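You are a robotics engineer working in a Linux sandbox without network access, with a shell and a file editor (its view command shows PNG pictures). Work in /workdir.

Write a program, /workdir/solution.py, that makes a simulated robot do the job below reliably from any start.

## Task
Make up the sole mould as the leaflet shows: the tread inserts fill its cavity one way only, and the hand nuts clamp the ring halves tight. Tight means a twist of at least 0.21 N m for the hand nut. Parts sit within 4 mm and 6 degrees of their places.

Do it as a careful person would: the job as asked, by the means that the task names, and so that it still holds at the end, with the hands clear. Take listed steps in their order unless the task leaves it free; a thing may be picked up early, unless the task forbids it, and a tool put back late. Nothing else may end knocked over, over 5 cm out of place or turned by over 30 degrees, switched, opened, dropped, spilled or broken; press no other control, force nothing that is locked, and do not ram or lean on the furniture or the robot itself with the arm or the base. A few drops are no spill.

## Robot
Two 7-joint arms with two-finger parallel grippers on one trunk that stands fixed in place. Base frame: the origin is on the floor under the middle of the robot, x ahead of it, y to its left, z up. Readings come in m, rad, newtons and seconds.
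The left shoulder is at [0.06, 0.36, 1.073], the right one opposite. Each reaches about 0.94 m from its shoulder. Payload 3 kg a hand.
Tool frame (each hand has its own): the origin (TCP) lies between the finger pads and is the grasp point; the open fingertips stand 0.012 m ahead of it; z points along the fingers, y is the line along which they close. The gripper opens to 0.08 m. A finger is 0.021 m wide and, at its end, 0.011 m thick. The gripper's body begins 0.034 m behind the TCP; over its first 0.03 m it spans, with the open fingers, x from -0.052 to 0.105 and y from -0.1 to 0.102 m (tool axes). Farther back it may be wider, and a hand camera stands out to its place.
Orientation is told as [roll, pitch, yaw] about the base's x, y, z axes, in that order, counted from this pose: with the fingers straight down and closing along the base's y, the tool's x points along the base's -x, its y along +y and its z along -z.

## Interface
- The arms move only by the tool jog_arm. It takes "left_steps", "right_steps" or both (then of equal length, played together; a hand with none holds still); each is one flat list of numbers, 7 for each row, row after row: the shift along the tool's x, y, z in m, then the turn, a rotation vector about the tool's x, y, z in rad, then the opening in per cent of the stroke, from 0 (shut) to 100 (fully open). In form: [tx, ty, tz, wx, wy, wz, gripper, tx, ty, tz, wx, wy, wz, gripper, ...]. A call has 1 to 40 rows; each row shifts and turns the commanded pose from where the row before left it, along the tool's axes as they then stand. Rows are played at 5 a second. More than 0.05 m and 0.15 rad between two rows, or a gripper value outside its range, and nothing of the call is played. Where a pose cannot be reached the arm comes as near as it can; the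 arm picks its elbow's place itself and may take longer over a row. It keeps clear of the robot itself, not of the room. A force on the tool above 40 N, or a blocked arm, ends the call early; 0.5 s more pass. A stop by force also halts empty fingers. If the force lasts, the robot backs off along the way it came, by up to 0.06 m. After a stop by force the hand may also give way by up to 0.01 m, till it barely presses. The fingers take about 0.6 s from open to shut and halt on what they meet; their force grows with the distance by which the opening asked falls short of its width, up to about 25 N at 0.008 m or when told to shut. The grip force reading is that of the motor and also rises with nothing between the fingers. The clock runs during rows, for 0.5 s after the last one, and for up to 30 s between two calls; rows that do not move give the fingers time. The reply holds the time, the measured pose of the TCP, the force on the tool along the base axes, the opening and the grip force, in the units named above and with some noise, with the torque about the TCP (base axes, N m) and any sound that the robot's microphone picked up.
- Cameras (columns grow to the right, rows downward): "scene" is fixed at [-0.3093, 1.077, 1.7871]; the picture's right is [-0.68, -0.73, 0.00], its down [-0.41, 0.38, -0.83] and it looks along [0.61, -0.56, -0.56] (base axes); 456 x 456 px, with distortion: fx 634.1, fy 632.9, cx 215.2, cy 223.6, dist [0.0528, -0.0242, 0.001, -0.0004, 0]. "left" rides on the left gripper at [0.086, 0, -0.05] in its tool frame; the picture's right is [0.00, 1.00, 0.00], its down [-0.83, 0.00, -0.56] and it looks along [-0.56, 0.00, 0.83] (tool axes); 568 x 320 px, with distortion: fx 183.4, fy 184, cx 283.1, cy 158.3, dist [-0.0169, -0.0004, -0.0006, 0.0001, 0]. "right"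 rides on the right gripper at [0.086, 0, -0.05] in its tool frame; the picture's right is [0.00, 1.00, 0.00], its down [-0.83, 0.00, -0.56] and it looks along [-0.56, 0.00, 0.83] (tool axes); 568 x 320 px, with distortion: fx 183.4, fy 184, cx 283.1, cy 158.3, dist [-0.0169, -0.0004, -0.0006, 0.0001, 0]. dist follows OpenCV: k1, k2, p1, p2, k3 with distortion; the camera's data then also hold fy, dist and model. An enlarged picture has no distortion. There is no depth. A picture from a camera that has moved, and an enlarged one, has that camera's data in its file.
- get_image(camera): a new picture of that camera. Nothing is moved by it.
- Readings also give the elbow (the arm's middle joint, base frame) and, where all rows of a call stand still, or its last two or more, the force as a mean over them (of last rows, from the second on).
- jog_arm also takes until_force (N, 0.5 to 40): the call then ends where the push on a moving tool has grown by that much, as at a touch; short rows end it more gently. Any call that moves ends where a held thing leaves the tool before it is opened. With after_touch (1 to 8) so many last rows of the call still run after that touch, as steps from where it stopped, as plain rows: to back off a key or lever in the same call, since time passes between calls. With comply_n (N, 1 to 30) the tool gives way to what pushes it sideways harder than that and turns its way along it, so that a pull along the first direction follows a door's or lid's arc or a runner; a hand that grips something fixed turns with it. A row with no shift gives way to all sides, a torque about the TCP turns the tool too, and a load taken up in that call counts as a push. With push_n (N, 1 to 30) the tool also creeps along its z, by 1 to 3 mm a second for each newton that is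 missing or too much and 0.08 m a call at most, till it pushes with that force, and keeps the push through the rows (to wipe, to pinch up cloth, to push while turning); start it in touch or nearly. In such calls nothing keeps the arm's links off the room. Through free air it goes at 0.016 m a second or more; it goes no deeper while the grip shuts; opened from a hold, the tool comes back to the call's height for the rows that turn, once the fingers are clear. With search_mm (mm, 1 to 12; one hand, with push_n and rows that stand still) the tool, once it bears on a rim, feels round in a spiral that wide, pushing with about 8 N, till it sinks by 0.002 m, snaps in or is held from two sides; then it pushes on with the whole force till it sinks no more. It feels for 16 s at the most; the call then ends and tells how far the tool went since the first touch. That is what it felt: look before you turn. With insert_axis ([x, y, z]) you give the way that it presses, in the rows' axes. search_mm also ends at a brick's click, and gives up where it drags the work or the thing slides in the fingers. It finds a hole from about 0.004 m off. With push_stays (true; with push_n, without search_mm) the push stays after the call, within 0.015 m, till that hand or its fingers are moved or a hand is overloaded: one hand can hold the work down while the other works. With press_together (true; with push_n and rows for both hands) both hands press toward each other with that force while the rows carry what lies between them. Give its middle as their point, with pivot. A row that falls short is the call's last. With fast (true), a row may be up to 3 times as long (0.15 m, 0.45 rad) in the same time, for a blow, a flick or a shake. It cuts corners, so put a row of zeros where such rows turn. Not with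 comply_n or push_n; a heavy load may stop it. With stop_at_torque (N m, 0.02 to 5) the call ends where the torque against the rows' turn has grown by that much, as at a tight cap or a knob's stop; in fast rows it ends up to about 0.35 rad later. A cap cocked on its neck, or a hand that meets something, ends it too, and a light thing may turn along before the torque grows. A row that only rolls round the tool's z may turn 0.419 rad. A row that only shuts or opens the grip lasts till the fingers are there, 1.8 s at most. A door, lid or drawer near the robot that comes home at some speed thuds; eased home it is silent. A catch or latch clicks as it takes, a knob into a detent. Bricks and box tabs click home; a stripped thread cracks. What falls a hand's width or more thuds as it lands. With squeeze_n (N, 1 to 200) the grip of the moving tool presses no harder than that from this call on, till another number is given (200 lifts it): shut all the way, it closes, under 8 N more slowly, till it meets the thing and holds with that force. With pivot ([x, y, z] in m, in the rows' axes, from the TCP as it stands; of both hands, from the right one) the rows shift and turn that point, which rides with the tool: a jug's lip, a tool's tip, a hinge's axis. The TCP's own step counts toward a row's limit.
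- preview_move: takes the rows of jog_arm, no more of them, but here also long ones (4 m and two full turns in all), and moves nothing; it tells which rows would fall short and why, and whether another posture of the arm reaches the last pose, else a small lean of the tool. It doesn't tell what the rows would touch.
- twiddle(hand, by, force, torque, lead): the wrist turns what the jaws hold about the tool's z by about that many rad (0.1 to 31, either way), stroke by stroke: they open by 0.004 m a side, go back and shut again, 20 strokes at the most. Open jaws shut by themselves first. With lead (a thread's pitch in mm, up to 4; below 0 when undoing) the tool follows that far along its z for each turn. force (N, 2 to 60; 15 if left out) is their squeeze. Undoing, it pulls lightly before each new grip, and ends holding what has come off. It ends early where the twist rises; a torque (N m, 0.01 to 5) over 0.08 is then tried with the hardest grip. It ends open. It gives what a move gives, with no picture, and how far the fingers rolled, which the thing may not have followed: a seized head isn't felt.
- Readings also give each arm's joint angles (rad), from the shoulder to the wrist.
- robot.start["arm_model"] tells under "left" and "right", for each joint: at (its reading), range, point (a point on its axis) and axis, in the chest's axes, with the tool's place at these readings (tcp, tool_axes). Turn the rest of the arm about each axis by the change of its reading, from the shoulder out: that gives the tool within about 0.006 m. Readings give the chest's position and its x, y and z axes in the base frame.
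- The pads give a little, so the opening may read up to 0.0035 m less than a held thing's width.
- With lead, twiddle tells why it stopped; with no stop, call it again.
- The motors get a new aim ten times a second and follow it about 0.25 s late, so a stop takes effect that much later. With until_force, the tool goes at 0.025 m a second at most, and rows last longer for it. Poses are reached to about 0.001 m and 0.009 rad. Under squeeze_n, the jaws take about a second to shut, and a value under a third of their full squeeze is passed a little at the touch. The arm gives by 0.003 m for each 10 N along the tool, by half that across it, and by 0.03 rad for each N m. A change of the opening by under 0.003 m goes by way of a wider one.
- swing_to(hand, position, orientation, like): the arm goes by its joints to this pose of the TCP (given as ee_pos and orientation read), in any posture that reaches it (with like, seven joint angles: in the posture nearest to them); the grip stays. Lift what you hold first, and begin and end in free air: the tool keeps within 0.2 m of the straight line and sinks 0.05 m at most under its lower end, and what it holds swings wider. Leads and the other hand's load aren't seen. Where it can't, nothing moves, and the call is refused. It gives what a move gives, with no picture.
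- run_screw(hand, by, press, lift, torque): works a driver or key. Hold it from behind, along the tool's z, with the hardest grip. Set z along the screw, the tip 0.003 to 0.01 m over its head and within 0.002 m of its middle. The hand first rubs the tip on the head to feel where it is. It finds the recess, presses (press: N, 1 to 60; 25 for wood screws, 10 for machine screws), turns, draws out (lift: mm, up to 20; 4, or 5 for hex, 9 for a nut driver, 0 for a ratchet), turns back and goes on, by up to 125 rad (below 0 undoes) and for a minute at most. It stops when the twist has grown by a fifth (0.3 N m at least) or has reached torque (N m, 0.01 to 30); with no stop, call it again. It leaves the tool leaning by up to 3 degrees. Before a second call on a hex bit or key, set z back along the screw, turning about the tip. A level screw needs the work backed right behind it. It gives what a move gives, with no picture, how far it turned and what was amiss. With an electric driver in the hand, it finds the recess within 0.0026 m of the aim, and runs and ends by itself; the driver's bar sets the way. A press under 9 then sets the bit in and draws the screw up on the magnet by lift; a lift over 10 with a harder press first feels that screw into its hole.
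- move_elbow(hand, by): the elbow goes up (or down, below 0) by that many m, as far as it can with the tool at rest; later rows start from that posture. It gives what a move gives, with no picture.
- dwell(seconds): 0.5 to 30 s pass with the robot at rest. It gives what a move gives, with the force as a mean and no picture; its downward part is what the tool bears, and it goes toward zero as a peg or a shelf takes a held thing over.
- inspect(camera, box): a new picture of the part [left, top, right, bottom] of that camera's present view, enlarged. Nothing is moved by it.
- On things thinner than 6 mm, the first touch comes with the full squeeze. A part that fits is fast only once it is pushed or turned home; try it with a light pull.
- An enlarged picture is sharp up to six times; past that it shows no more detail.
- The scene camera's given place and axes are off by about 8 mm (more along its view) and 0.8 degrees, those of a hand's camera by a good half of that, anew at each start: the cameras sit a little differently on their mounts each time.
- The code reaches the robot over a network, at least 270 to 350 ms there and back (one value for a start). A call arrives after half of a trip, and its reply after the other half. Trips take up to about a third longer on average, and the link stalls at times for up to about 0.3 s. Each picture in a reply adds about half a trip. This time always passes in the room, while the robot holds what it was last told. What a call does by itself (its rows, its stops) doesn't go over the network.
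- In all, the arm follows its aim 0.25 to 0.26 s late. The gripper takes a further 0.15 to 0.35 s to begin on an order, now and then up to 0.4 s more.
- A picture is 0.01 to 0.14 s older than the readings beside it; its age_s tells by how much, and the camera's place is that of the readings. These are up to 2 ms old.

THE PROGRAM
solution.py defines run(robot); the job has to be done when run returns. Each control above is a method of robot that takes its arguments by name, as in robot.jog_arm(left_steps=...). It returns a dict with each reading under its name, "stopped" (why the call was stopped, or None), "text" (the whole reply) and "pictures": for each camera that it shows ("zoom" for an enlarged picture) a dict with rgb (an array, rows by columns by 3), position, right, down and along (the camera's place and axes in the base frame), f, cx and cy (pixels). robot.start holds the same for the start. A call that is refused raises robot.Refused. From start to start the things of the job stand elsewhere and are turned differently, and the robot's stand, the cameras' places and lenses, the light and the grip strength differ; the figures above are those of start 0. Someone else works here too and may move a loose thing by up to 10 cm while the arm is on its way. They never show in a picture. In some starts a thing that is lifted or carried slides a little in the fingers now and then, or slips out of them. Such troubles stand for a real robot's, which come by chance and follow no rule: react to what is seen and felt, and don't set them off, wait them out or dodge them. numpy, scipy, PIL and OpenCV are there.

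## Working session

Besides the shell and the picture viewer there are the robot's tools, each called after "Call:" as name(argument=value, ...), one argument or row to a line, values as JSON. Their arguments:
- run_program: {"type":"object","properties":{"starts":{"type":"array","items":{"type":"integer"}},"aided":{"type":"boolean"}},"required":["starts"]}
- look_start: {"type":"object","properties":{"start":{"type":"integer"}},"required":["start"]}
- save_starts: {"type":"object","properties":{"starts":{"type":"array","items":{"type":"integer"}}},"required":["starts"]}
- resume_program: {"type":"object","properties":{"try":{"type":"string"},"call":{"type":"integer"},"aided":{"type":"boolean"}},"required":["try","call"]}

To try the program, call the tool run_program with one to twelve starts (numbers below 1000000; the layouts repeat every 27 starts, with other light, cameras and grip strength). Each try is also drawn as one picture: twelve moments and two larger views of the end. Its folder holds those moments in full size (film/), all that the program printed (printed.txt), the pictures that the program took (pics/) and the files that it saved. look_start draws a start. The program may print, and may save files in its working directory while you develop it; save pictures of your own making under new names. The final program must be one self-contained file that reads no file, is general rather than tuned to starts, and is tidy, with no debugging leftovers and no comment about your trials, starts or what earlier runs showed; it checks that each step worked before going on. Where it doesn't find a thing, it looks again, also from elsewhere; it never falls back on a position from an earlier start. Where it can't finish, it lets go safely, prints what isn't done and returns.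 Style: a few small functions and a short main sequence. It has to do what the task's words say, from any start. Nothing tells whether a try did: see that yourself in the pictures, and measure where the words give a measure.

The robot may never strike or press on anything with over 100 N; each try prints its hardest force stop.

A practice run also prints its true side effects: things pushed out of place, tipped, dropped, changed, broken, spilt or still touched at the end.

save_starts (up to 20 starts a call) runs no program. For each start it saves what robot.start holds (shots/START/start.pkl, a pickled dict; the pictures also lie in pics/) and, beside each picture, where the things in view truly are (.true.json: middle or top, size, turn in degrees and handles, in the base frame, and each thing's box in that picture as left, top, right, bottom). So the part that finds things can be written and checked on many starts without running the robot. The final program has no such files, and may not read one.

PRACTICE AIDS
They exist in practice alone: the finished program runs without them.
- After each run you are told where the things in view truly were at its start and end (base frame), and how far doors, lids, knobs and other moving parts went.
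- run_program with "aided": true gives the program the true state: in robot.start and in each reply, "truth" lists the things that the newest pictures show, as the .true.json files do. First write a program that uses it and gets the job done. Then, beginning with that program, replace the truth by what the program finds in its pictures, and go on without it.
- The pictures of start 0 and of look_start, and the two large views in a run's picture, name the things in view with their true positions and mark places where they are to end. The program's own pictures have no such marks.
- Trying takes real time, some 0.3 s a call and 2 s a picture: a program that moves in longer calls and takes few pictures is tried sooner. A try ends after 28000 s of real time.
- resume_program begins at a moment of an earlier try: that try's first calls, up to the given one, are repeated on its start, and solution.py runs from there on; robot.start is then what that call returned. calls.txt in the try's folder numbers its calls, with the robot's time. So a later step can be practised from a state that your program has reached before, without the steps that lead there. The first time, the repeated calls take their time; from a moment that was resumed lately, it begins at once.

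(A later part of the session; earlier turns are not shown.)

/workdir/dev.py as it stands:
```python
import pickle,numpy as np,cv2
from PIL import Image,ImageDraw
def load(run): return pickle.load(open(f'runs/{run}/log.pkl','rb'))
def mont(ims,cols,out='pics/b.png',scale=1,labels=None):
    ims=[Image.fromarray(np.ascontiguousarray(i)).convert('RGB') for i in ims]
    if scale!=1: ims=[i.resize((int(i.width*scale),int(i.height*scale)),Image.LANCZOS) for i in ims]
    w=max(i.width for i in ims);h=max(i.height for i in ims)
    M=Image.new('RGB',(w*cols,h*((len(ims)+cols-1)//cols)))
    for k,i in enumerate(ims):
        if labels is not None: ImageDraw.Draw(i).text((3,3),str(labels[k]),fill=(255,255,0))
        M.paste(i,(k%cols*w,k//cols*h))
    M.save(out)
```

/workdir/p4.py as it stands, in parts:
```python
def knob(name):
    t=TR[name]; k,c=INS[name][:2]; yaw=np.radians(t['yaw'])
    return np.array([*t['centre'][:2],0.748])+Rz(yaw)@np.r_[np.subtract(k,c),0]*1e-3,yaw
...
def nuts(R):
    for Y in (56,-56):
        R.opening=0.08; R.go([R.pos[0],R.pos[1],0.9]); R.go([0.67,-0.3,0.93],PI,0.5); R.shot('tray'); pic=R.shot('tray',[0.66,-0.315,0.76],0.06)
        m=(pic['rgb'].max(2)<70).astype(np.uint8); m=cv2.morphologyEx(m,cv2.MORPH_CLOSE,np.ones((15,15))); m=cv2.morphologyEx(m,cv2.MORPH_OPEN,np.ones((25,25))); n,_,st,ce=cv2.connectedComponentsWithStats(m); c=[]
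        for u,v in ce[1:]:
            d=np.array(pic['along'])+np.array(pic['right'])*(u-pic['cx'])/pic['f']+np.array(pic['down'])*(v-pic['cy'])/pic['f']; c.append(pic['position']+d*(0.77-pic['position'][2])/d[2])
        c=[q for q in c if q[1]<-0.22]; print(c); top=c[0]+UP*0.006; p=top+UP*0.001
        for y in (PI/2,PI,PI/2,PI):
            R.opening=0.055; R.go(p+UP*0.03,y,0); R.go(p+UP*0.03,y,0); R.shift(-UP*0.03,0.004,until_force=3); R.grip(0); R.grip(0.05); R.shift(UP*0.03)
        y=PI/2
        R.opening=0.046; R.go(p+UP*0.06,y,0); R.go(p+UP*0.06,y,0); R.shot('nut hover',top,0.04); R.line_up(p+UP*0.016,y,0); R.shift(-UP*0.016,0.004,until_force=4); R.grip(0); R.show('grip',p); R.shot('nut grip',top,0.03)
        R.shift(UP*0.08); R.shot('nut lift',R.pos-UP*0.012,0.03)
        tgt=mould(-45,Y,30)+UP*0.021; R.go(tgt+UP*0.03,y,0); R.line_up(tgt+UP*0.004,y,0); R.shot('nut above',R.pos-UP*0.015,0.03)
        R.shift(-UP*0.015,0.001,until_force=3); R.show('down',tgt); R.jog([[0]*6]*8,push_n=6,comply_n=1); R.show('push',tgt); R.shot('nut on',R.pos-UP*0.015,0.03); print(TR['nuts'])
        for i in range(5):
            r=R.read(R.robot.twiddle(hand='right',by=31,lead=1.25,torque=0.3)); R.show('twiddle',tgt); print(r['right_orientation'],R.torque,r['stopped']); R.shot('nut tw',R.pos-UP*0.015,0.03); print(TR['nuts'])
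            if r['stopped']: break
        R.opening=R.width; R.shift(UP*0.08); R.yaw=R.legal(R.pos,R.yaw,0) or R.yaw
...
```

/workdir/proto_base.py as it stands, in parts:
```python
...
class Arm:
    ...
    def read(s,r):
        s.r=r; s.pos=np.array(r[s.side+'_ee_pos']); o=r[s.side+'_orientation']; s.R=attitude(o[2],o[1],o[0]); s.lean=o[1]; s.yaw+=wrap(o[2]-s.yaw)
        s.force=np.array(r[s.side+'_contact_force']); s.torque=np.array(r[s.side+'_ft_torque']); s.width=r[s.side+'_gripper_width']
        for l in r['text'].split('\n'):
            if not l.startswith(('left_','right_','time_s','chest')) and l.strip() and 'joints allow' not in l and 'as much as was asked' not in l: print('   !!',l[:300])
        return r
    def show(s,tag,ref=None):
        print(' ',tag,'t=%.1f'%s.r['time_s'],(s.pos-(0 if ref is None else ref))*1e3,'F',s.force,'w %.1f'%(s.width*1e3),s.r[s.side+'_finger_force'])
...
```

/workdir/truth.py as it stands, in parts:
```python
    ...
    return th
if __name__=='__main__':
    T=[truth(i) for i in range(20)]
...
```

```bash
mkdir -p /workdir/src && cd /workdir && cat > src/a_geometry.py <<'EOF'
"""Make up the sole mould in the leaflet's order: inserts, size plug, pillars, ring halves, nuts.

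Lengths are in metres, except in the tables of the parts' drawings, which are in millimetres.
A pose is (x, y, z, roll, pitch, yaw) in the base frame.
"""
from collections import namedtuple

import cv2
import numpy as np
from scipy.interpolate import CubicSpline
from scipy.optimize import least_squares
from scipy.spatial.transform import Rotation

PI = np.pi
MM = 1e-3
UP = np.array([0.0, 0.0, 1.0])


# ---------------------------------------------------------------- geometry

def wrap(angle):
    return (angle + PI) % (2 * PI) - PI


def unit(vectors):
    return vectors / np.linalg.norm(vectors, axis=-1, keepdims=True)


def turn(pose):
    return Rotation.from_euler('xyz', pose[..., 3:]).as_matrix()


def place(pose, points):
    """Points of a thing's own frame in the base frame, for one pose or for many."""
    moved = np.asarray(points) @ np.swapaxes(turn(pose), -1, -2)
    return moved + (pose[:3] if pose.ndim == 1 else pose[:, None, :3])


def upright(position, yaw=0.0):
    return np.array([*position, 0.0, 0.0, yaw])


def attitude(yaw, lean=0.0, roll=0.0):
    """The tool's axes. Leaning lifts the camera's side of the hand."""
    return Rotation.from_euler('xyz', [roll, lean, yaw]).as_matrix() * [-1, 1, -1]


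def box(length, width):
    return np.array([(1, 1), (-1, 1), (-1, -1), (1, -1)]) * (length / 2, width / 2)


def polygon(across, sides=24, centre=(0, 0)):
    angles = (np.arange(sides) + 0.5) * 2 * PI / sides
    return np.c_[np.cos(angles), np.sin(angles)] * across / 2 / np.cos(PI / sides) + centre


def hole(across, centre):
    return polygon(across, centre=centre)[::-1]


def cut(corners, degrees, offset):
    """What is left of a polygon behind the line with this normal and offset."""
    depth = offset - corners @ (np.cos(np.radians(degrees)), np.sin(np.radians(degrees)))
    kept = []
    for p, q, a, b in zip(corners, np.roll(corners, -1, 0), depth, np.roll(depth, -1)):
        kept += [p] * int(a >= 0) + ([p + (q - p) * a / (a - b)] if a * b < 0 else [])
    return np.array(kept)


def outline(corners, height, step):
    """Rows of (point, outward normal), evenly spread along a polygon that runs anticlockwise."""
    sides = np.roll(corners, -1, 0) - corners
    lengths = np.linalg.norm(sides, axis=1)
    ends = np.cumsum(lengths)
    along = np.arange(step / 2, ends[-1], step)
    i = np.searchsorted(ends, along)
    x, y = unit(sides[i]).T
    points = corners[i] + np.c_[x, y] * (along - ends[i] + lengths[i])[:, None]
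    return np.c_[np.c_[points, 0 * x + height] * MM, y, -x, 0 * x]


EOF
cat > src/b_parts.py <<'EOF'
# ---------------------------------------------------------------- the parts' drawings
# The mould's frame: origin in the middle of its top, x from heel to toe, y away from the robot.

CAVITY = [(-123.2, -0.6), (-113.7, -20.9), (-89.9, -30.4), (-67.8, -31.6), (-33.2, -32.0),
          (-22.7, -33.4), (-10.3, -35.2), (22.6, -40.5), (39.6, -39.4), (58.8, -37.2),
          (75.5, -32.3), (119.2, -2.0), (123.2, 13.3), (116.6, 28.6), (74.7, 44.5), (60.3, 45.7),
          (39.3, 44.3), (18.1, 41.2), (2.8, 35.1), (-22.4, 25.1), (-51.9, 28.7), (-68.4, 31.0),
          (-91.1, 30.3), (-113.5, 21.1)]
CROSS_JOINTS = [(0, -200), (-7.84, -80.3), (8.08, -43.31), (-5.54, 8.22), (5.81, 44.17),
                (-6.53, 80.16), (0, 200)]           # normal and offset of each joint between inserts
LONG_JOINT = (96.36, -1.81)
PILLAR_HOLES = [(-125, 60), (-125, -60), (125, 60), (125, -60)]
STUDS = [(-45, 56), (-45, -56)]
PLUG_HOLE = (-25.6, -0.1, 8)                        # from the foot of the waist insert's knob
MOULD_SIZE = (327, 162.4)
MOULD_HEIGHT = 0.030
BENCH_HEIGHT = 0.74                                 # nominal: the mould's pictures refine it

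# A tone weighs red, green and blue so that a thing is brighter than what lies round it.
TONES = dict(silver=(2, -1, 0), yellow=(2, -1, 0), blue=(-1, 0, 1.5), red=(1.5, -1, 0),
             black=(0, -1, 0))
Shape = namedtuple('Shape', 'colour edge')
Part = namedtuple('Part', 'name colour edge seat width sides yaws')


def sole(inset=2.34):
    """The outline of the inserts together, which is the ring's inner edge as well."""
    rim = np.array(CAVITY + CAVITY[:1])
    along = np.r_[0, np.cumsum(np.linalg.norm(np.diff(rim, axis=0), axis=1))]
    curve, steps = CubicSpline(along, rim, bc_type='periodic'), np.arange(0, along[-1], 2.0)
    return curve(steps) + inset * unit(curve(steps, 1))[:, ::-1] * (-1, 1)


def insert(name, colour, row, side, knob, width, sides, yaws):
    """An 8 mm plate with a knob on it. Its own origin is on the underside, below the knob."""
    (back, start), (front, end) = CROSS_JOINTS[row:row + 2]
    plate = cut(cut(sole(), back + 180, -start - 1), front, end - 1)
    if side:
        plate = cut(plate, LONG_JOINT[0] + 90 * (1 + side), -side * LONG_JOINT[1] - 1)
    return Part(name + ' insert', colour, outline(plate - knob, 8, 2.5), (*knob, -10),
                width * MM, sides, yaws)


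def ring_half(colour, side):
    """A 10 mm plate with three holes. Its own origin is on the underside, below the handle."""
    inner = np.roll(sole(), -sole()[:, 0].argmin(), 0)
    toe = inner[:, 0].argmax()
    ends = [(-145, 0), (-145, 75.3 * side), (145, 75.3 * side), (145, 11.7)]
    plate = np.r_[ends, inner[toe::-1]] if side < 0 else np.r_[ends[::-1], inner[:toe:-1]]
    handle = (15, 61 * side)
    rims = [plate] + [hole(11.8, at) for at in PILLAR_HOLES + STUDS if at[1] * side > 0]
    edge = np.vstack([outline(rim - handle, 10, 5) for rim in rims])
    return Part(colour + ' ring half', colour, edge, (*handle, 0), 52 * MM, 2, (PI,))


MOULD = Shape('black', outline(box(*MOULD_SIZE), -2, 5))
ALONG, ACROSS = (0, PI), (-PI / 2,)                 # tool yaws that leave the fingers room at a seat
INSERTS = [insert('heel tip', 'silver', 0, 0, (-96.6, 1.35), 11, 2, ALONG),
           insert('heel', 'yellow', 1, 0, (-62.6, -2.75), 11, 2, ALONG),
           insert('waist', 'silver', 2, 0, (-2.6, -1.2), 11, 2, ALONG),
           insert('far toe', 'yellow', 5, 1, (97.4, 21.9), 15, 6, ALONG),
           insert('near toe', 'silver', 5, -1, (95.0, -4.8), 15, 6, ALONG),
           insert('far tread', 'silver', 4, 1, (62.3, 25.0), 15, 4, ACROSS),
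           insert('near tread', 'yellow', 4, -1, (62.5, -14.1), 15, 4, ACROSS),
           insert('far ball', 'yellow', 3, 1, (26.1, 20.3), 16, 24, ACROSS),
           insert('near ball', 'silver', 3, -1, (26.65, -19.2), 16, 24, ACROSS)]
RINGS = [ring_half('blue', -1), ring_half('red', 1)]


EOF
cat > src/c_vision.py <<'EOF'
# ---------------------------------------------------------------- seeing

MAT = np.array([110.0, 140.0, 118.0])               # pictures are balanced to give the mat this colour


class View:
    """A picture, free of distortion, with the place and the axes of its camera."""

    def __init__(self, picture, mount, gain):
        self.lens = np.array([[picture['f'], 0, picture['cx']],
                              [0, picture.get('fy', picture['f']), picture['cy']], [0, 0, 1]])
        self.rgb = (picture['rgb'] * gain).astype(np.float32)
        if 'dist' in picture:
            self.rgb = cv2.undistort(self.rgb, self.lens, np.array(picture['dist']))
        self.rgb = cv2.GaussianBlur(self.rgb, (0, 0), 0.7)
        axes = np.column_stack([picture['right'], picture['down'], picture['along']])
        self.told = np.array(picture['position']), Rotation.from_matrix(axes).as_matrix()
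        self.remount(mount)

    def remount(self, mount):
        """Allow for how the camera really sits on the hand."""
        position, axes = self.told
        self.position = position + axes @ mount[:3]
        self.axes = axes @ Rotation.from_rotvec(mount[3:]).as_matrix()

    def project(self, points):
        seen = (points - self.position) @ (self.axes @ self.lens.T)
        return seen[..., :2] / np.maximum(seen[..., 2:], 1e-3)

    def ground(self, pixels, height):
        """The points at this height that the pixels show."""
        rays = np.c_[pixels, np.ones(len(pixels))] @ np.linalg.inv(self.axes @ self.lens.T)
        return self.position + rays * (height - self.position[2]) / np.minimum(rays[:, 2:], -1e-3)

    def tone(self, colour):
        return self.rgb @ np.float32(TONES[colour])

    def mask(self, colour):
        r, g, b = np.moveaxis(self.rgb, 2, 0) + 1
        return {'mat': lambda: (g > 1.1 * r) & (g > 1.05 * b) & (b > 0.6 * g),
                'yellow': lambda: (b < 0.6 * g) & (r > g) & (r < 1.8 * g) & (r > 60),
                'silver': lambda: (r > 0.92 * g) & (b > 0.8 * g) & (b < 1.25 * g) & (g > 110),
                'blue': lambda: (b > 1.8 * r) & (b > 1.25 * g) & (b > 50),
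                'red': lambda: (r > 2.2 * g) & (r > 50),
                'black': lambda: (g < 105) & (g < 1.12 * r) & (b < 1.4 * g) & (r < 1.4 * g),
                }[colour]().astype(np.uint8)

    def patches(self, colour, height, least, most):
        """The outlines, at this height, of the patches of a colour with an area (mm2) in range."""
        mask = cv2.morphologyEx(self.mask(colour), cv2.MORPH_OPEN, np.ones((2, 2)))
        contours, _ = cv2.findContours(mask, cv2.RETR_EXTERNAL, cv2.CHAIN_APPROX_NONE)
        rims = [self.ground(contour[:, 0], height) for contour in contours]
        return [rim for rim in rims if least < cv2.contourArea(np.float32(rim[:, :2] / MM)) < most]


def sample(image, pixels):
    """The image's values at pixels of any place; not a number outside it."""
    flat = np.float32(pixels).reshape(-1, pixels.shape[-2], 2)
    values = cv2.remap(image, flat, None, cv2.INTER_LINEAR, borderValue=np.nan)
    return values.reshape(pixels.shape[:-1])


def contrast(view, shape, poses, gap):
    """For each pose and outline point: how clearly (-1 to 1) the tone falls across the outline."""
    points, normals = shape.edge[:, :3], shape.edge[:, 3:]
    tone = view.tone(shape.colour)
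    inside, outside = (sample(tone, view.project(place(poses, points + normals * side)))
                       for side in (-gap, gap))
    return np.nan_to_num(np.tanh((inside - outside) / 30))


def search(views, shape, pose, spread, count=2000, gap=0.003):
    """The pose, within spread of this one, in which the outline fits best: sift and narrow down."""
    random = np.random.default_rng(0)
    spread = np.array(spread, float)
    size = np.linalg.norm(shape.edge[:, :2], axis=1).mean()
    poses = pose + random.uniform(-1, 1, (count, 6)) * spread
    for gap in np.geomspace(gap, 0.0008, 5):
        chunks = np.array_split(poses, len(poses) // 5000 + 1)
        scores = np.concatenate([sum(contrast(view, shape, chunk, gap).mean(1) for view in views)
                                 for chunk in chunks])
        best = poses[np.argsort(-scores)[:count // 40]]
        step = np.minimum(gap / 2 / np.array([1, 1, 1, size, size, size]), spread / 2)
        poses = np.r_[best, np.repeat(best, 20, 0) + random.normal(size=(20 * len(best), 6)) * step]
    return best[0]


def edges(view, shape, pose, reach):
    """The outline points that have an edge within reach, with that edge's pixel and normal."""
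    points, normals = shape.edge[:, :3], shape.edge[:, 3:]
    pixels = view.project(place(pose, points))
    along = view.project(place(pose, points + np.cross(UP, normals) * MM)) - pixels
    across = unit(along + 1e-9)[:, ::-1] * (-1, 1)
    span = max(2, round(np.median(np.linalg.norm(along, axis=1)) * reach / MM))
    steps = np.arange(-span - 0.75, span + 1, 0.5)
    profile = sample(view.tone(shape.colour), pixels[:, None] + across[:, None] * steps[:, None])
    fall = np.nan_to_num(profile[:, :-3] - profile[:, 3:])
    peak = fall.argmax(1).clip(1, fall.shape[1] - 2)
    a, b, c = (fall[np.arange(len(fall)), peak + k] for k in (-1, 0, 1))
    offset = steps[peak] + 0.75 + 0.25 * (a - c) / np.minimum(a - 2 * b + c, -1e-3)
    good = (b > 8) & (b >= a) & (b >= c)
    return points[good], (pixels + across * offset[:, None])[good], across[good]


def misses(view, pose, found):
    """How far (mm) the outline points, in this pose, lie from the edges found for them."""
    points, pixels, across = found
    points = place(pose, points)
    scale = (points - view.position) @ view.axes[:, 2] / view.lens[0, 0] / MM
    return ((view.project(points) - pixels) * across).sum(1) * scale


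def fit(views, shape, pose, free=(0, 1, 5), reaches=(0.002, 0.001)):
    """The pose refined in its free components, and the share of the outline that bears it out."""
    pose, free = pose.copy(), list(free)
    for reach in reaches:
        found = [edges(view, shape, pose, reach) for view in views]

        def residuals(values):
            pose[free] = values
            return np.concatenate([misses(view, pose, each) for view, each in zip(views, found)])
        if len(residuals(pose[free])) < 12:
            return pose, 0.0
        left = residuals(least_squares(residuals, pose[free], loss='cauchy', f_scale=0.3,
                                       x_scale='jac', max_nfev=20).x)
    return pose, (abs(left) < 0.6).sum() / len(shape.edge) / len(views)


def adjust(views, mould):
    """The mould's pose and each hand camera's mounting, from each hand's views of the mould."""
    def unpack(values):
        for hand, mount in zip(views, values[4:].reshape(-1, 6)):
            for view in hand:
                view.remount(mount)
        return upright(values[:3], values[3])

    def residuals(values):
        pose = unpack(values)
        return np.concatenate([misses(view, pose, each) for view, each in zip(flat, found)])

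    flat = sum(views, [])
    values = np.r_[mould[[0, 1, 2, 5]], np.zeros(6 * len(views))]
    for reach in (0.014, 0.008, 0.004, 0.002, 0.002):
        pose = unpack(values)
        found = [edges(view, MOULD, pose, reach) for view in flat]
        values = least_squares(residuals, values, loss='soft_l1', f_scale=reach / MM / 5,
                               x_scale='jac', max_nfev=30).x
    return unpack(values), values[4:].reshape(-1, 6), residuals(values)


EOF
cat > t1.py <<'EOF'
import sys,time,glob
for f in sorted(glob.glob('src/[abc]_*.py')): exec(open(f).read())
from dev import *
np.set_printoptions(precision=2,suppress=True,linewidth=200)
def balance(pic):
    r,g,b=np.moveaxis(pic['rgb'].astype(float),2,0); m=(g>1.03*r)&(g>1.06*b)&(b>0.6*g)
    return MAT/np.median(pic['rgb'][m],0)
def setup(run,use=None):
    L=load(run); gain={s:balance([l for l in L if l['side']==s][0]['pic']) for s in ('left','right')}
    V=[[View(l['pic'],np.zeros(6),gain[s]) for l in L if l['side']==s and l['tag']=='cal'] for s in ('left','right')]
    if use: V=[[h[i] for i in use] for h in V]
    mould,mounts,res=adjust(V,upright([0.693,0.004,0.77],-PI/2+0.01))
    mt=dict(left=mounts[0],right=mounts[1])
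    for l in L: l['v']=View(l['pic'],mt[l['side']],gain[l['side']])
    return L,mould,mounts,res,gain,V
if __name__=='__main__':
  for s in (0,3,4,5):
    t=time.time(); L,mould,mounts,res,gain,V=setup(f'020_start{s}')
    print(s,(mould-[0.69,0,0.77,0,0,-PI/2])*1e3,mounts.ravel()*1e3,len(res),np.median(abs(res)).round(2),(abs(res)<0.6).mean().round(2),round(time.time()-t,1))
    for h in V:
        print('   ',' '.join('%s%.2f'%(((p-mould)*1e3)[[0,1,2,5]].round(1),q) for p,q in (fit([v],MOULD,mould,(0,1,2,5)) for v in h)).replace('  ',' ').replace('[ ','['))
  mont([np.uint8(v.rgb.clip(0,255)) for v in V[0]],3,scale=0.9)
EOF
python3 t1.py
```

```text
0 [-0.07  0.87  2.44  0.    0.    2.49] [-3.05  3.83 -0.58  4.61 -2.2  -8.62  3.58  2.29  1.37  7.91 -1.04 -8.38] 2546 0.62 0.49 1.4
    [0.2 0.6 3. 1.4]0.61 [0.5 -0.2 -0.6 0.5]0.73 [0.3 0.2 0.1 -1.2]0.50 [0.4 0.9 -1.1 -0.5]0.79 [1.2 -0.9 -0.8 -5. ]0.74 [0.6 -0.6 2.2 -2.1]0.76 [0. -0.1 -0.1 1.2]0.54 [0.7 -1.6 -1.2 0.5]0.68 [0.4 0.8 0.5 -3.3]0.67
    [-1.2 1.3 3.9 4.4]0.65 [-1.9 -0.6 -1.2 -5.4]0.28 [-0.1 -0.6 0.1 3.2]0.45 [-0.9 0.9 -0.2 -3. ]0.65 [-0.7 0.  0.3 1.7]0.51 [0. -2.1 -1.  2.2]0.61 [-1.2 0.4 1.2 2.7]0.65 [-0.3 0.1 -1. -0.3]0.70 [-0.1 1. -1.2 -6.1]0.67
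3 [-0.38  0.75  1.51  0.    0.   -9.85] [ -5.34   4.19  -1.29  -5.82 -12.98  10.83   2.37   2.88   1.73  -3.03  -2.18   5.41] 2665 0.37 0.67 2.9
    [0.2 0.3 3.4 0.4]0.54 [-0.5 -0.6 0.2 -0. ]0.70 [0.1 0. -0.1 1.3]0.54 [0.2 0.5 -0.2 -0. ]0.77 [0.2 -2.2 -1.1 -3. ]0.74 [0.2 0.6 -0.1 -0.7]0.80 [0. 0.2 0.2 3.1]0.62 [-0.5 0.1 -0.2 -1.6]0.68 [0.5 1.2 -0.1 -2.1]0.74
    [0.5 -1.1 3.1 5.2]0.58 [-2.3 -0.4 -0.7 1.9]0.75 [-1.2 -1. -0.8 2.5]0.58 [-0.3 -1.4 -1. -0.1]0.77 [-0.4 1.2 -0.7 0.2]0.71 [0.3 -0.4 1.1 0.7]0.78 [0.6 0.1 -0.3 -1.6]0.68 [-0. -1.3 -0.4 0.6]0.75 [0.1 -0.6 -0.4 -0.3]0.74
4 [-0.45 -1.04  0.63  0.    0.    6.19] [  6.9    2.94  -0.05  -1.61   3.1   -3.26   0.73   1.2   13.2   -4.32   2.5  -13.16] 2679 0.54 0.54 0.9
    [-0.3 -0.8 3.5 1.1]0.45 [-0.6 0.2 -0.6 1.2]0.75 [-1.4 0.3 -0.1 3.2]0.53 [-0.2 1.6 0.5 1.5]0.79 [-0.7 1. -0.8 -2. ]0.75 [-0.  2.6 0.1 0.4]0.76 [0.4 0.4 0.4 1.9]0.60 [-0.8 0.5 -0.9 1.6]0.64 [-0.7 2. -0.5 -0.5]0.69
    [0.5 -0.4 2.5 0.4]0.60 [0. -1.5 -0.3 -0.1]0.75 [0.1 -0.3 -0.2 2.3]0.60 [0.3 -0.6 0.2 -0.1]0.79 [0.5 1.8 -0.9 -2.8]0.72 [0.7 -1.2 1.2 -1.6]0.85 [0.5 0. -0.1 -2.2]0.67 [0.5 -0.4 -0.8 0.5]0.73 [0.7 -0.4 -0.1 2.5]0.69
5 [ 0.09  0.17  2.66  0.    0.   -0.16] [  4.53   1.49  13.35   6.08  -1.57 -10.1    3.9    0.45   8.01   0.92  -8.52  -0.73] 2617 0.56 0.52 0.9
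    [-0.6 1.2 4.1 0.3]0.51 [0.3 -0. -0.4 -0.9]0.73 [1.9 -1.3 -0.2 0.6]0.56 [0.7 -0.7 -0.5 -3.1]0.77 [1.9 -0.4 0.1 -7. ]0.71 [0.1 0.3 1.2 -3.7]0.68 [0.4 -0.8 0.7 0. ]0.67 [0.8 0.4 -0.8 -2.4]0.80 [0.7 0.2 -0.3 -3.6]0.58
    [-0.8 1.  2.3 2. ]0.64 [-2.4 0.5 -0.6 3. ]0.51 [-0.9 0.4 -0.2 0.5]0.59 [-0.8 0.5 0.5 1.9]0.70 [0.1 0. -0.5 -0.4]0.61 [-0.9 -0.6 -0.4 1.9]0.69 [-0.3 0.5 0.3 5.4]0.64 [-0.4 0.8 -0.4 0.6]0.77 [-0.2 0.3 0.3 -0.9]0.78
```

View /workdir/pics/b.png

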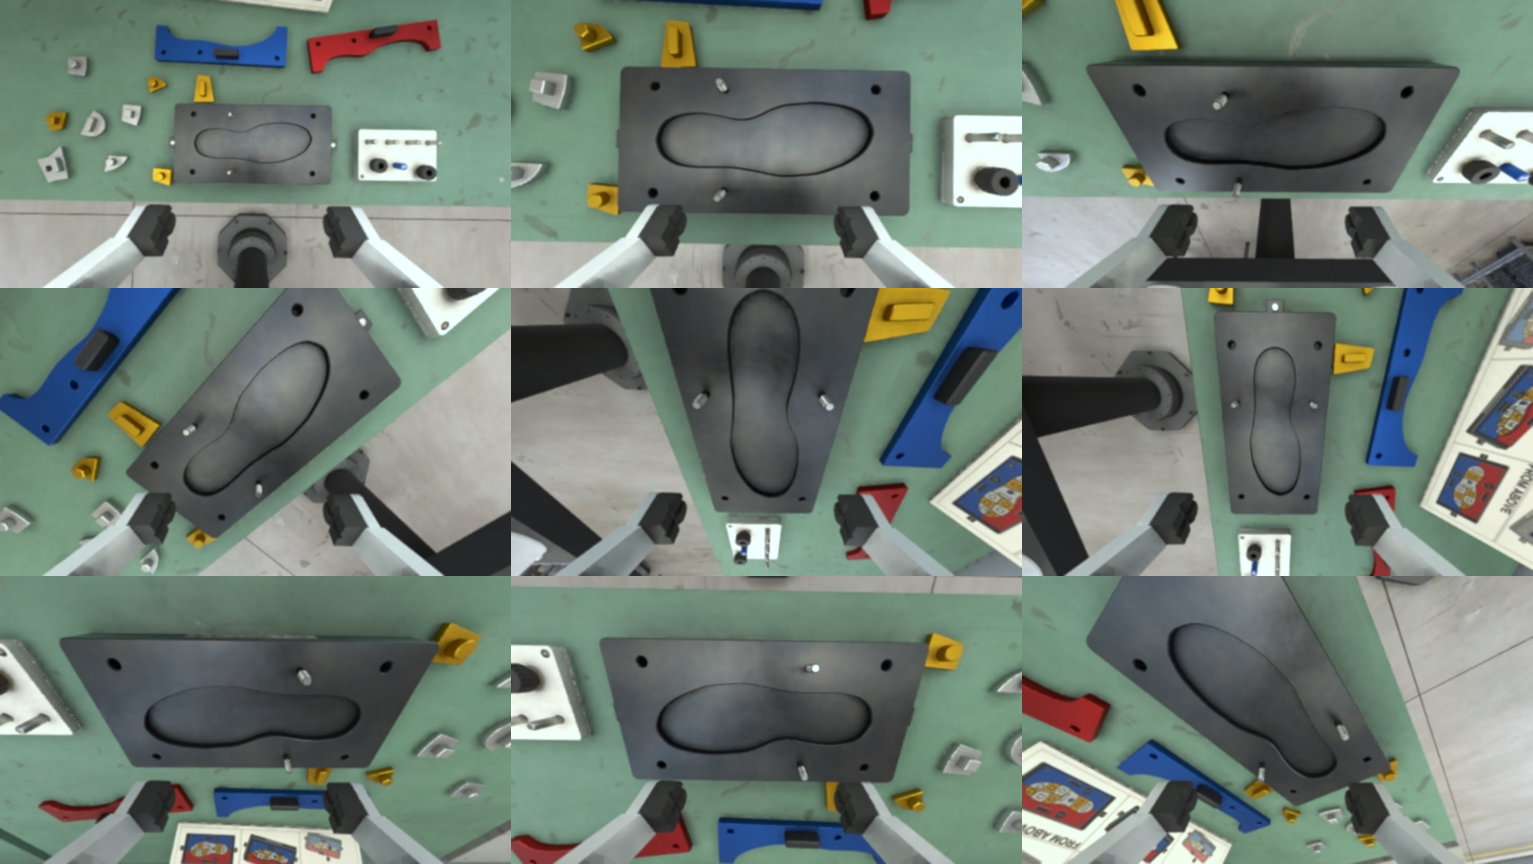

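```bash
cd /workdir && cat > t2.py <<'EOF'
from t1 import *
TRUE=upright([0.69,0,0.77],-PI/2)
def far(v,f,pose):
    P,u,n=f; side=np.where(abs(P[:,0])>0.163,0,1); N=np.zeros((len(P),3)); N[np.arange(len(P)),side]=np.sign(P[np.arange(len(P)),side])
    k=(((place(pose,P)-v.position)*(N@turn(pose).T)).sum(1)>0.0)&(abs(P[:,1])>0.016)&~((abs(P[:,0])>0.155)&(abs(P[:,1])>0.073))
    k&=sample(np.float32(v.mask('mat')),(u+n*3)[None])[0]>0.9
    return (P[k],u[k],n[k]),N[k]
for s in (0,3,4,5):
    L,mould,mounts,res,gain,V=setup(f'020_start{s}')
    for h,m in zip(V,mounts):
        F=[far(v,edges(v,MOULD,mould,0.003),mould) for v in h]; K0=[v.lens.copy() for v in h]
        def res(x,mask):
            e=np.zeros(8); e[mask]=x[6:6+len(mask)]; out=[]; d=x[6+len(mask):].reshape(-1,3)
            for v,K,((P,u,n),N),dd in zip(h,K0,F,d):
                v.remount(x[:6]); v.position=v.position+dd*1e-3; v.lens=K.copy(); v.lens[[0,1],[0,1]]*=1+e[3]*1e-3; v.lens[:2,2]+=e[4:6]
                r=(u-K[:2,2])/K[0,0]; uu=u+r*(r**2).sum(1)[:,None]*e[7]
                out.append(((v.project(place(TRUE,P+N*[e[0],e[1],0]*1e-3+[0,0,e[6]*1e-3]))-uu)*n).sum(1)-e[2])
            return np.r_[np.concatenate(out),d.ravel()*0.5]
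        for mask in ([],[0,1,2],[0,1,2,3,4,5,7]):
            r=least_squares(res,np.r_[m,np.zeros(len(mask)+3*len(h))],args=(mask,),loss='soft_l1',f_scale=0.3,x_scale='jac')
            print(s,r.x[:6]*1e3,r.x[6:6+len(mask)],'mad %.3f'%np.median(abs(r.fun)),'shift %.2f'%r.x[6+len(mask):].std())
EOF
python3 t2.py
```

```text
0 [-3.65  2.74  1.03  4.34  0.85 -6.4 ] [] mad 0.121 shift 1.07
0 [-3.94  2.66 -4.72  4.16  1.32 -6.26] [ 4.05  2.21 -0.1 ] mad 0.100 shift 0.60
0 [-4.65  2.95 -1.39  4.92 -1.41 -5.74] [  3.42   1.3   -0.84 -14.13  -1.26  -0.06   0.89] mad 0.093 shift 0.58
0 [ 1.74 -1.64  3.39 -1.96  4.64 -5.9 ] [] mad 0.126 shift 1.09
0 [ 1.78 -1.6   0.1  -2.62  4.49 -5.74] [ 2.03  1.14 -0.24] mad 0.117 shift 1.01
0 [ 1.34 -1.24  1.7  -2.38  3.05 -5.49] [ 2.16  0.9  -0.62 -9.47 -0.71  0.18  0.42] mad 0.117 shift 0.93
3 [-8.19  3.71 -0.05 -4.84 -2.83  2.76] [] mad 0.121 shift 1.02
3 [-8.45  3.78 -4.69 -5.41 -2.7   2.86] [ 3.11  1.69 -0.17] mad 0.103 shift 0.80
3 [-8.53  3.98 -2.2  -5.67 -3.57  2.99] [ 2.65  1.03 -0.66 -9.46 -0.24  0.11  0.87] mad 0.100 shift 0.78
3 [ 0.88  2.34  2.54 -1.71  3.2  -2.47] [] mad 0.121 shift 1.04
3 [ 0.82  2.38 -2.46 -1.92  3.3  -2.28] [ 3.58  1.92 -0.13] mad 0.110 shift 0.68
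3 [ 0.54  2.46 -0.95  0.02  1.94 -2.05] [ 3.75  1.73 -0.51 -9.66 -0.61 -0.38  0.3 ] mad 0.102 shift 0.67
4 [6.48 3.46 0.38 1.34 2.5  3.5 ] [] mad 0.116 shift 1.07
4 [ 6.31  3.46 -4.97  1.08  3.2   3.75] [ 3.66  2.02 -0.1 ] mad 0.107 shift 0.76
4 [ 6.03  3.79 -2.19  2.44  1.52  4.06] [  3.48   1.44  -0.76 -14.72  -0.73  -0.12   0.5 ] mad 0.110 shift 0.78
4 [ 0.3   1.87 13.6  -0.23  2.51 -7.32] [] mad 0.113 shift 1.04
4 [ 0.25  2.18  8.7   1.03  2.79 -7.2 ] [4.12 2.39 0.26] mad 0.101 shift 0.82
4 [-0.19  2.04  9.93  3.21  1.48 -6.92] [ 4.55  2.36 -0.03 -8.96 -0.7  -0.58  0.41] mad 0.104 shift 0.81
5 [  1.78   0.28  15.79   4.74   6.16 -11.54] [] mad 0.138 shift 1.05
5 [  1.75   0.12  11.27   4.3    6.43 -11.6 ] [ 3.25  1.71 -0.2 ] mad 0.117 shift 0.78
5 [  1.35   0.67  14.68   5.82   4.94 -11.2 ] [  2.9    0.87  -1.11 -18.32  -0.74   0.03   0.69] mad 0.120 shift 0.73
5 [ 2.36 -1.94 10.28 -3.05 -3.02  0.94] [] mad 0.143 shift 0.85
5 [ 2.18 -1.93  5.99 -2.56 -2.42  1.15] [3.46 2.05 0.15] mad 0.111 shift 0.72
5 [ 1.82 -2.37  6.15 -0.84 -4.7   1.66] [ 3.82  2.21  0.16 -2.3  -0.89 -0.64  0.18] mad 0.102 shift 0.75
```

```bash
cd /workdir && cat > t3.py <<'EOF'
from t1 import *
TRUE=upright([0.69,0,0.77],-PI/2)
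exec(open('t2.py').read().split('for s in')[0].split('\n',2)[2])
D=[]
for s in (0,3,4,5):
    L,mould,mounts,res,gain,V=setup(f'020_start{s}')
    for h,m in zip(V,mounts):
        F=[far(v,edges(v,MOULD,mould,0.003),mould) for v in h]; H=[]
        for v in h:
            o=[]
            for c in PILLAR_HOLES:
                sh=Shape('black',outline(polygon(12,centre=(0,0)),0,1.5)); p0=upright(place(mould,np.r_[c,0]*MM)); p=search([v],sh,p0,[.004,.004,0,0,0,0],200,0.002); p,q=fit([v],sh,p,(0,1))
                if q>0.6 and (v.position[2]-0.77)>0.55*np.linalg.norm(v.position-p[:3]): o.append((np.r_[c,0]*MM,v.project(p[:3])))
            H.append(o)
        D.append((h,m,F,H,[v.lens.copy() for v in h]))
names='a b bias f cx cy z k holez'.split()
def res(x,mask,sep=False):
    e=np.zeros(9); e[mask]=x[:len(mask)]; rest=x[len(mask):].reshape(len(D),-1); out=[]; ho=[]
    for (h,m,F,H,K0),y in zip(D,rest):
        d=y[6:].reshape(-1,3)
        for v,K,((P,u,n),N),o,dd in zip(h,K0,F,H,d):
            v.remount(y[:6]*1e-3); v.position=v.position+dd*1e-3; v.lens=K.copy(); v.lens[[0,1],[0,1]]*=1+e[3]*1e-3; v.lens[:2,2]+=e[4:6]
            r=(u-K[:2,2])/K[0,0]; uu=u+r*(r**2).sum(1)[:,None]*e[7]
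            out.append(((v.project(place(TRUE,P+N*[e[0],e[1],0]*1e-3+[0,0,e[6]*1e-3]))-uu)*n).sum(1)[::2]-e[2])
            for p,w in o:
                r=(w-K[:2,2])/K[0,0]; ho.append(2*(v.project(place(TRUE,p+[0,0,e[8]*1e-3]))-w-r*(r@r)*e[7]))
    if sep: return np.concatenate(out),np.concatenate(ho)/2,rest[:,6:]
    return np.r_[np.concatenate(out),np.concatenate(ho),rest[:,6:].ravel()*0.5]
y=np.concatenate([np.r_[m*1e3,np.zeros(3*len(h))] for h,m,*_ in D])
def solve(mask):
    x=np.r_[np.zeros(len(mask)),y]
    for it in range(4):
        r=res(x,mask); J=np.zeros((len(r),len(x)))
        for i in range(len(x)):
            z=x.copy(); z[i]+=1e-2; J[:,i]=(res(z,mask)-r)/1e-2
        for k in range(5):
            w=1/np.sqrt(1+((r+(J@dx if k else 0))/0.3)**2)**0.5; dx=-np.linalg.lstsq(J*w[:,None],r*w,rcond=None)[0]
        x=x+dx
        if it==1: break
    a,b,d=res(x,mask,True); print(dict(zip([names[i] for i in mask],x[:len(mask)].round(2).tolist())),'edge %.3f holes %.3f (%d) shift %.2f'%(np.median(abs(a)),np.median(abs(b)),len(b)//2,d.std()),'tz',x[len(mask):].reshape(len(D),-1)[:,2],flush=True); return x
solve([0,1,2]); solve([0,1,2,4,5,6]); x=solve([0,1,2,3,4,5,6,7])
print(x[8:].reshape(8,-1)[:,6:].reshape(8,-1,3)[0::2].mean(0).T); print(x[8:].reshape(8,-1)[:,6:].reshape(8,-1,3)[1::2].mean(0).T)
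EOF
time python3 t3.py
```

```text
{'a': 2.3, 'b': 1.16, 'bias': -0.37} edge 0.114 holes 0.143 (52) shift 0.76 tz [-2.57 -0.41 -3.85 -1.01 -3.58 10.05 12.19  6.68]
{'a': 2.07, 'b': 1.01, 'bias': -0.41, 'cx': -0.69, 'cy': 0.66, 'z': 0.46} edge 0.109 holes 0.133 (52) shift 0.77 tz [-2.83 -0.63 -4.13 -1.27 -3.79  9.82 11.97  6.44]
{'a': 1.94, 'b': 0.64, 'bias': -0.79, 'f': -11.82, 'cx': -0.7, 'cy': 0.07, 'z': 0.25, 'k': 0.54} edge 0.110 holes 0.130 (52) shift 0.76 tz [-0.06  2.11 -1.38  1.46 -1.01 12.55 14.65  9.13]
[[-0.16 -0.09 -0.31 -0.39  0.05 -0.05 -0.38  0.27 -0.52]
 [ 0.49 -0.12  0.06 -0.44  0.2  -0.56  0.08 -0.01 -0.95]
 [-0.69 -0.32 -0.34  0.22  0.32  0.36 -0.17  0.3   0.05]]
[[ 0.08  1.47  0.29  0.71  0.02  0.37  0.37  0.62  0.35]
 [ 0.44  0.23  0.13 -0.13 -0.32  0.78 -0.25  0.15 -0.15]
 [-0.21 -0.   -0.05  0.01  0.15  0.56 -0.42  0.22  0.24]]
real	0m34.120s
user	0m35.220s
sys	0m4.828s
```

```bash
cd /workdir && cat > t4.py <<'EOF'
from t1 import *
for s in (0,3,4,5):
    L=load(f'020_start{s}'); z=np.zeros(6)
    W=View([l for l in L if l['tag']=='survey'][0]['pic'],z,1); out=[]
    for l in L:
        if l['tag'].endswith(' far'):
            v=View(l['pic'],z,1); h,w=v.rgb.shape[:2]
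            H=W.lens@W.axes.T@v.axes@np.linalg.inv(v.lens)
            a=cv2.warpPerspective(W.rgb[...,0],H,(w,h),flags=cv2.INTER_CUBIC|cv2.WARP_INVERSE_MAP); k=v.lens[0,0]/183.4; b=cv2.GaussianBlur(v.rgb[...,0],(0,0),0.9*k)
            M=np.eye(2,3,dtype=np.float32); c,M=cv2.findTransformECC(b[40:-40,160:-160],a[40:-40,160:-160],M,cv2.MOTION_TRANSLATION)
            out.append([*(H@[w/2,h/2,1])[:2]/(H@[w/2,h/2,1])[2],M[0,2]/k,M[1,2]/k,c,k,np.linalg.norm(v.position-W.position)*1e3,a.mean()/b.mean()])
    out=np.array(out); print(s,out[:,2:].mean(0),out[:,2:].std(0))
print(out)
EOF
python3 t4.py
```

```text
0 [-0.37 -0.39  0.99  6.69  0.1   1.15] [0.09 0.04 0.   0.1  0.   0.08]
3 [-0.38 -0.36  0.99  6.78  0.04  1.12] [0.05 0.04 0.   0.09 0.05 0.08]
4 [-0.36 -0.37  0.98  6.77  0.    1.21] [0.07 0.05 0.   0.11 0.   0.05]
5 [-0.37 -0.33  0.99  6.71  0.04  1.15] [0.06 0.1  0.   0.1  0.05 0.06]
[[260.44 154.5   -0.34  -0.35   0.98   6.8    0.1    1.26]
 [390.12 111.53  -0.24  -0.25   0.99   6.56   0.     1.08]
 [222.59 199.31  -0.34  -0.51   0.99   6.86   0.     1.12]
 [331.35 105.75  -0.4   -0.3    0.98   6.6    0.     1.17]
 [284.55 196.14  -0.42  -0.41   0.99   6.82   0.1    1.15]
 [304.09 141.47  -0.44  -0.31   0.98   6.74   0.     1.23]
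 [216.65 150.5   -0.46  -0.16   0.98   6.71   0.1    1.06]
 [339.44 211.88  -0.35  -0.43   0.98   6.71   0.     1.18]
 [239.12  84.62  -0.34  -0.28   0.99   6.58   0.1    1.11]]
```

```bash
cd /workdir && python3 - <<'EOF'
s=open('src/c_vision.py').read()
s=s.replace("""        self.lens = np.array([[picture['f'], 0, picture['cx']],
                              [0, picture.get('fy', picture['f']), picture['cy']], [0, 0, 1]])
""","""        self.lens = np.array([[picture['f'], 0, picture['cx'] - 0.5],
                              [0, picture.get('fy', picture['f']), picture['cy'] - 0.5], [0, 0, 1]])
""")
s=s[:s.index('def adjust')]+'''def silhouette(view, mould, reach):
    """The edges of those sides of the mould that stand out against the mat."""
    points, normals = place(mould, MOULD.edge[:, :3]), MOULD.edge[:, 3:] @ turn(mould).T
    beyond = sample(np.float32(view.mask('mat')), view.project(points + normals * (reach + 0.002))[None])
    clear = (((points - view.position) * normals).sum(1) > 0) & (beyond[0] > 0.5)
    return edges(view, MOULD._replace(edge=MOULD.edge[clear]), mould, reach)


def adjust(views, mould):
    """The mould's pose and the camera's mounting that explain these views, and the typical miss.

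    Each view may shift a little, since the hand's position is read with noise.
    """
    def residuals(values):
        pose, shifts = upright(values[:3], values[3]), values[10:].reshape(-1, 3)
        for view, shift in zip(views, shifts):
            view.remount(values[4:10])
            view.position = view.position + shift
        return np.concatenate([misses(view, pose, each) for view, each in zip(views, found)]
                              + [shifts.ravel() / MM / 2])

    values = np.r_[mould[[0, 1, 2, 5]], np.zeros(6 + 3 * len(views))]
    for reach in (0.012, 0.005, 0.002):
        found = [silhouette(view, mould, reach) for view in views]
        result = least_squares(residuals, values, loss='soft_l1', f_scale=reach / MM / 5,
                               x_scale='jac', max_nfev=20)
        values, mould = result.x, upright(result.x[:3], result.x[3])
        miss = np.median(abs(residuals(values)))
    return mould, values[4:10], miss


'''
open('src/c_vision.py','w').write(s)
s=open('src/b_parts.py').read()
s=s.replace("MOULD_SIZE = (327, 162.4)","MOULD_SIZE = (330, 163.5)")
s=s.replace("MOULD = Shape('black', outline(box(*MOULD_SIZE), -2, 5))","""MOULD = Shape('black', outline(box(*MOULD_SIZE), -2, 5))""")
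open('src/b_parts.py','w').write(s)
s=open('t1.py').read()
s=s[:s.index('    if use:')]+'''    if use: V=[[h[i] for i in use] for h in V]
    A=[adjust(h,upright([0.693,0.004,0.77],-PI/2+0.01)) for h in V]
    mt=dict(left=A[0][1],right=A[1][1])
    for l in L: l['v']=View(l['pic'],mt[l['side']],gain[l['side']])
    return L,A
KEY={(0.044,0.059):0,(0.044,0.06):1,(0.058,0.072):2,(0.042,0.041):8,(0.035,0.043):7,(0.036,0.044):6,(0.044,0.04):5,(0.045,0.041):4,(0.04,0.033):3,(0.29,0.087):9,(0.29,0.076):10,(0.014,0.014):11}
NAMES='heel_tip heel waist toe_far toe_near tread_far tread_near ball_far ball_near blue red plug'.split()
CEN=[(-99,1.4),(-62.7,.3),(-17.5,-1.4),(101.2,23.6),(99.7,-9.2),(63.1,23.8),(63.5,-14.4),(25.6,20.4),(25.4,-18),(0,-32),(0,37.7)]
PARTS=INSERTS+RINGS
def true_pose(l,i):
    for t in l['truth']:
        if KEY.get(tuple(t['size'][:2]))==i:
            p=upright([*t['centre'][:2],t['centre'][2]-t['size'][2]/2],np.radians(t['yaw']))
            if abs(p[2]-0.74)<0.002: p[2]=0.74
            if i<11: p[:3]=place(p,np.r_[np.subtract(PARTS[i].seat[:2],CEN[i]),0]*MM)
            return p
if __name__=='__main__':
  for use in ([1,2,3,4,5,6,7,8],[1,2,3,4,6,7]):
    E=[]
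    for s in (0,3,4,5):
        t=time.time(); L,A=setup(f'020_start{s}',use)
        print(s,*[((m-[0.69,0,0.77,0,0,-PI/2])[[0,1,2,5]]*1e3,round(float(e),2)) for m,_,e in A],round(time.time()-t,1))
        for l in L:
            n=l['tag'].split()
            if n[-1]=='hover' and n[0] in NAMES[:9]:
                i=NAMES.index(n[0]); T=true_pose(l,i); 
                if T is None: continue
                p=T.copy(); p[2]=A[0][0][2]-0.03
                p=search([l['v']],PARTS[i],p,[.005,.005,0,0,0,.1],400); p,q=fit([l['v']],PARTS[i],p); p2,q2=fit([l['v']],PARTS[i],p,(0,1,2,5))
                E.append([s,i,*(l['R'].T@(p-T)[:3]*1e3)[:2],np.degrees(wrap(p[5]-T[5])),q,(p2[2]-p[2])*1e3,q2])
    E=np.array(E); E=E[E[:,5]>0.4]
    for s in (0,3,4,5): print(' start',s,E[E[:,0]==s,2:].mean(0),E[E[:,0]==s,2:5].std(0))
  for i in range(9): print(NAMES[i],E[E[:,1]==i,2:].mean(0),E[E[:,1]==i,5])
'''
open('t1.py','w').write(s)
EOF
python3 t1.py
```

```text
0 (array([0.52, 0.48, 3.79, 3.22]), 0.19) (array([-0.96,  0.97,  1.66, -0.62]), 0.19) 1.6
3 (array([-0.24,  0.93,  3.57, -3.72]), 0.17) (array([-0.81,  0.12,  0.93, -1.62]), 0.18) 7.6
4 (array([-1.1 ,  0.29,  1.98, -5.74]), 0.16) (array([-0.04, -1.29,  1.32,  2.19]), 0.16) 2.8
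5 (array([ 0.89, -0.12,  3.  , -5.34]), 0.19) (array([-0.81,  0.58,  2.44,  2.01]), 0.21) 2.0
 start 0 [ 1.16 -0.42  0.4   0.76  2.49  0.89] [0.89 1.24 0.42]
 start 3 [1.63 0.08 0.15 0.83 2.09 0.97] [0.8  0.72 1.26]
 start 4 [ 1.32  0.62 -0.74  0.73  3.03  0.93] [2.61 1.03 1.03]
 start 5 [ 0.26  0.09 -0.28  0.7   2.52  0.93] [1.31 1.27 1.01]
0 (array([0.56, 0.33, 3.34, 3.32]), 0.17) (array([-0.93,  0.99,  1.09, -2.3 ]), 0.18) 1.1
3 (array([-0.3 ,  0.9 ,  2.85, -3.75]), 0.17) (array([-0.81,  0.07,  0.72, -2.39]), 0.18) 1.2
4 (array([-1.01,  0.01,  1.41, -6.07]), 0.15) (array([-0.08, -1.27,  0.91,  2.23]), 0.16) 1.4
5 (array([ 1.15, -0.22,  1.76, -6.85]), 0.17) (array([-0.6 ,  0.71,  1.33,  0.6 ]), 0.18) 1.4
 start 0 [0.8  0.03 0.39 0.73 2.81 0.89] [0.89 1.24 0.51]
 start 3 [ 1.29  0.17 -0.59  0.82  2.09  0.97] [0.84 0.71 1.04]
 start 4 [ 1.4   0.88 -0.8   0.73  2.97  0.93] [2.54 1.03 1.04]
 start 5 [-0.38 -0.14 -0.72  0.69  2.79  0.93] [1.34 1.27 0.83]
heel_tip [-0.19 -0.51 -1.99  0.59  2.96  0.84] [0.42 0.61 0.64 0.71]
heel [-0.24  0.91 -0.5   0.89  1.44  1.  ] [0.85 1.   0.77 0.92]
waist [ 2.34  0.61 -0.02  0.86  1.89  0.99] [0.96 0.62 1.  ]
toe_far [1.36 0.51 0.76 0.73 3.44 0.96] [0.73 0.88 0.71 0.62]
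toe_near [ 2.45  0.48 -0.69  0.71  3.86  0.82] [0.7  0.85 0.61 0.69]
tread_far [-0.12 -0.18 -0.28  0.69  2.99  0.98] [0.7  0.8  0.78 0.47]
tread_near [ 0.63  1.31 -0.58  0.75  2.09  0.91] [0.67 0.91 0.62 0.8 ]
ball_far [ 1.24 -0.53  0.16  0.73  1.99  0.89] [0.74 0.72 0.72 0.72]
ball_near [ 0.19 -0.31 -0.52  0.78  3.11  0.99] [0.83 1.   0.68 0.58]
```

```bash
cd /workdir && python3 - <<'EOF'
s=open('src/c_vision.py').read()
s=s[:s.index('def adjust')]+'''def adjust(views, mould):
    """The mould's pose and the camera's mounting that explain these views, and the typical miss.

    Each view may shift a little, since the hand's position is read with noise.
    """
    def residuals(values):
        mould[FLAT], shifts = values[6:9], values[9:].reshape(-1, 3)
        for view, shift in zip(views, shifts):
            view.remount(values[:6])
            view.position = view.position + shift
        return np.concatenate([misses(view, mould, each) for view, each in zip(views, found)]
                              + [shifts.ravel() / MM / 2])

    mould, values = mould.copy(), np.r_[np.zeros(6), mould[FLAT], np.zeros(3 * len(views))]
    for reach in (0.012, 0.005, 0.002):
        found = [silhouette(view, mould, reach) for view in views]
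        values = least_squares(residuals, values, loss='soft_l1', f_scale=reach / MM / 5,
                               x_scale='jac', max_nfev=20).x
        miss = np.median(abs(residuals(values)))
    return mould, values[:6], miss


'''
s=s.replace("free=(0, 1, 5), reaches","free=FLAT, reaches").replace("\n\n\nclass View","\nFLAT = [0, 1, 5]                                    # the components of a pose that slide on the bench\n\n\nclass View")
open('src/c_vision.py','w').write(s)
EOF
cat > t5.py <<'EOF'
from t1 import *
import matplotlib; matplotlib.use('Agg'); import matplotlib.pyplot as plt
fig,ax=plt.subplots(figsize=(18,7)); E=[]; RES={i:[] for i in range(9)}
for s in (0,3,4,5):
    L,A=setup(f'020_start{s}',[1,2,3,4,5,6,7,8])
    print(s,*[((m-[0.69,0,0.77,0,0,-PI/2])[[0,1,5]]*1e3,round(float(e),2)) for m,_,e in A])
    for l in L:
        n=l['tag'].split()
        if n[-1] in('hover','far') and n[0] in NAMES[:9]:
            i=NAMES.index(n[0]); T=true_pose(l,i); v=l['v']
            if T is None: continue
            p=search([v],PARTS[i],T,[.005,.005,0,0,0,.1],400); p,q=fit([v],PARTS[i],p); p2,q2=fit([v],PARTS[i],p,(0,1,2,5))
            if q<0.4: continue
            E.append([s,i,n[-1]=='far',*(l['R'].T@(p-T)[:3]*1e3)[:2],np.degrees(wrap(p[5]-T[5])),q,(p2[2]-p[2])*1e3,q2,*(turn(T).T@(p-T)[:3]*1e3)[:2]])
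            P,u,nn=edges(v,PARTS[i],p,0.002); g=(v.ground(u,0.748)-p[:3])@turn(p)*1e3; g=g[:,:2]+PARTS[i].seat[:2]
            if n[-1]=='hover': ax.plot(*g.T,'.',ms=3)
for P in INSERTS: ax.plot(*(P.edge[:,:2]*1e3+P.seat[:2]).T,'k-',lw=0.5)
ax.set_aspect(1); fig.tight_layout(); fig.savefig('pics/b.png',dpi=100)
E=np.array(E)
for f in (0,1):
  for s in (0,3,4,5): k=(E[:,0]==s)&(E[:,2]==f); print(' start',s,E[k,3:9].mean(0),E[k,3:6].std(0))
for i in range(9): k=(E[:,1]==i); print(NAMES[i],E[k,5].mean().round(2),E[k,9:].mean(0),E[k,9:].std(0))
EOF
python3 t5.py
```

```text
Traceback (most recent call last):
  File "/workdir/t5.py", line 2, in <module>
    import matplotlib; matplotlib.use('Agg'); import matplotlib.pyplot as plt
    ^^^^^^^^^^^^^^^^^
ModuleNotFoundError: No module named 'matplotlib'
```

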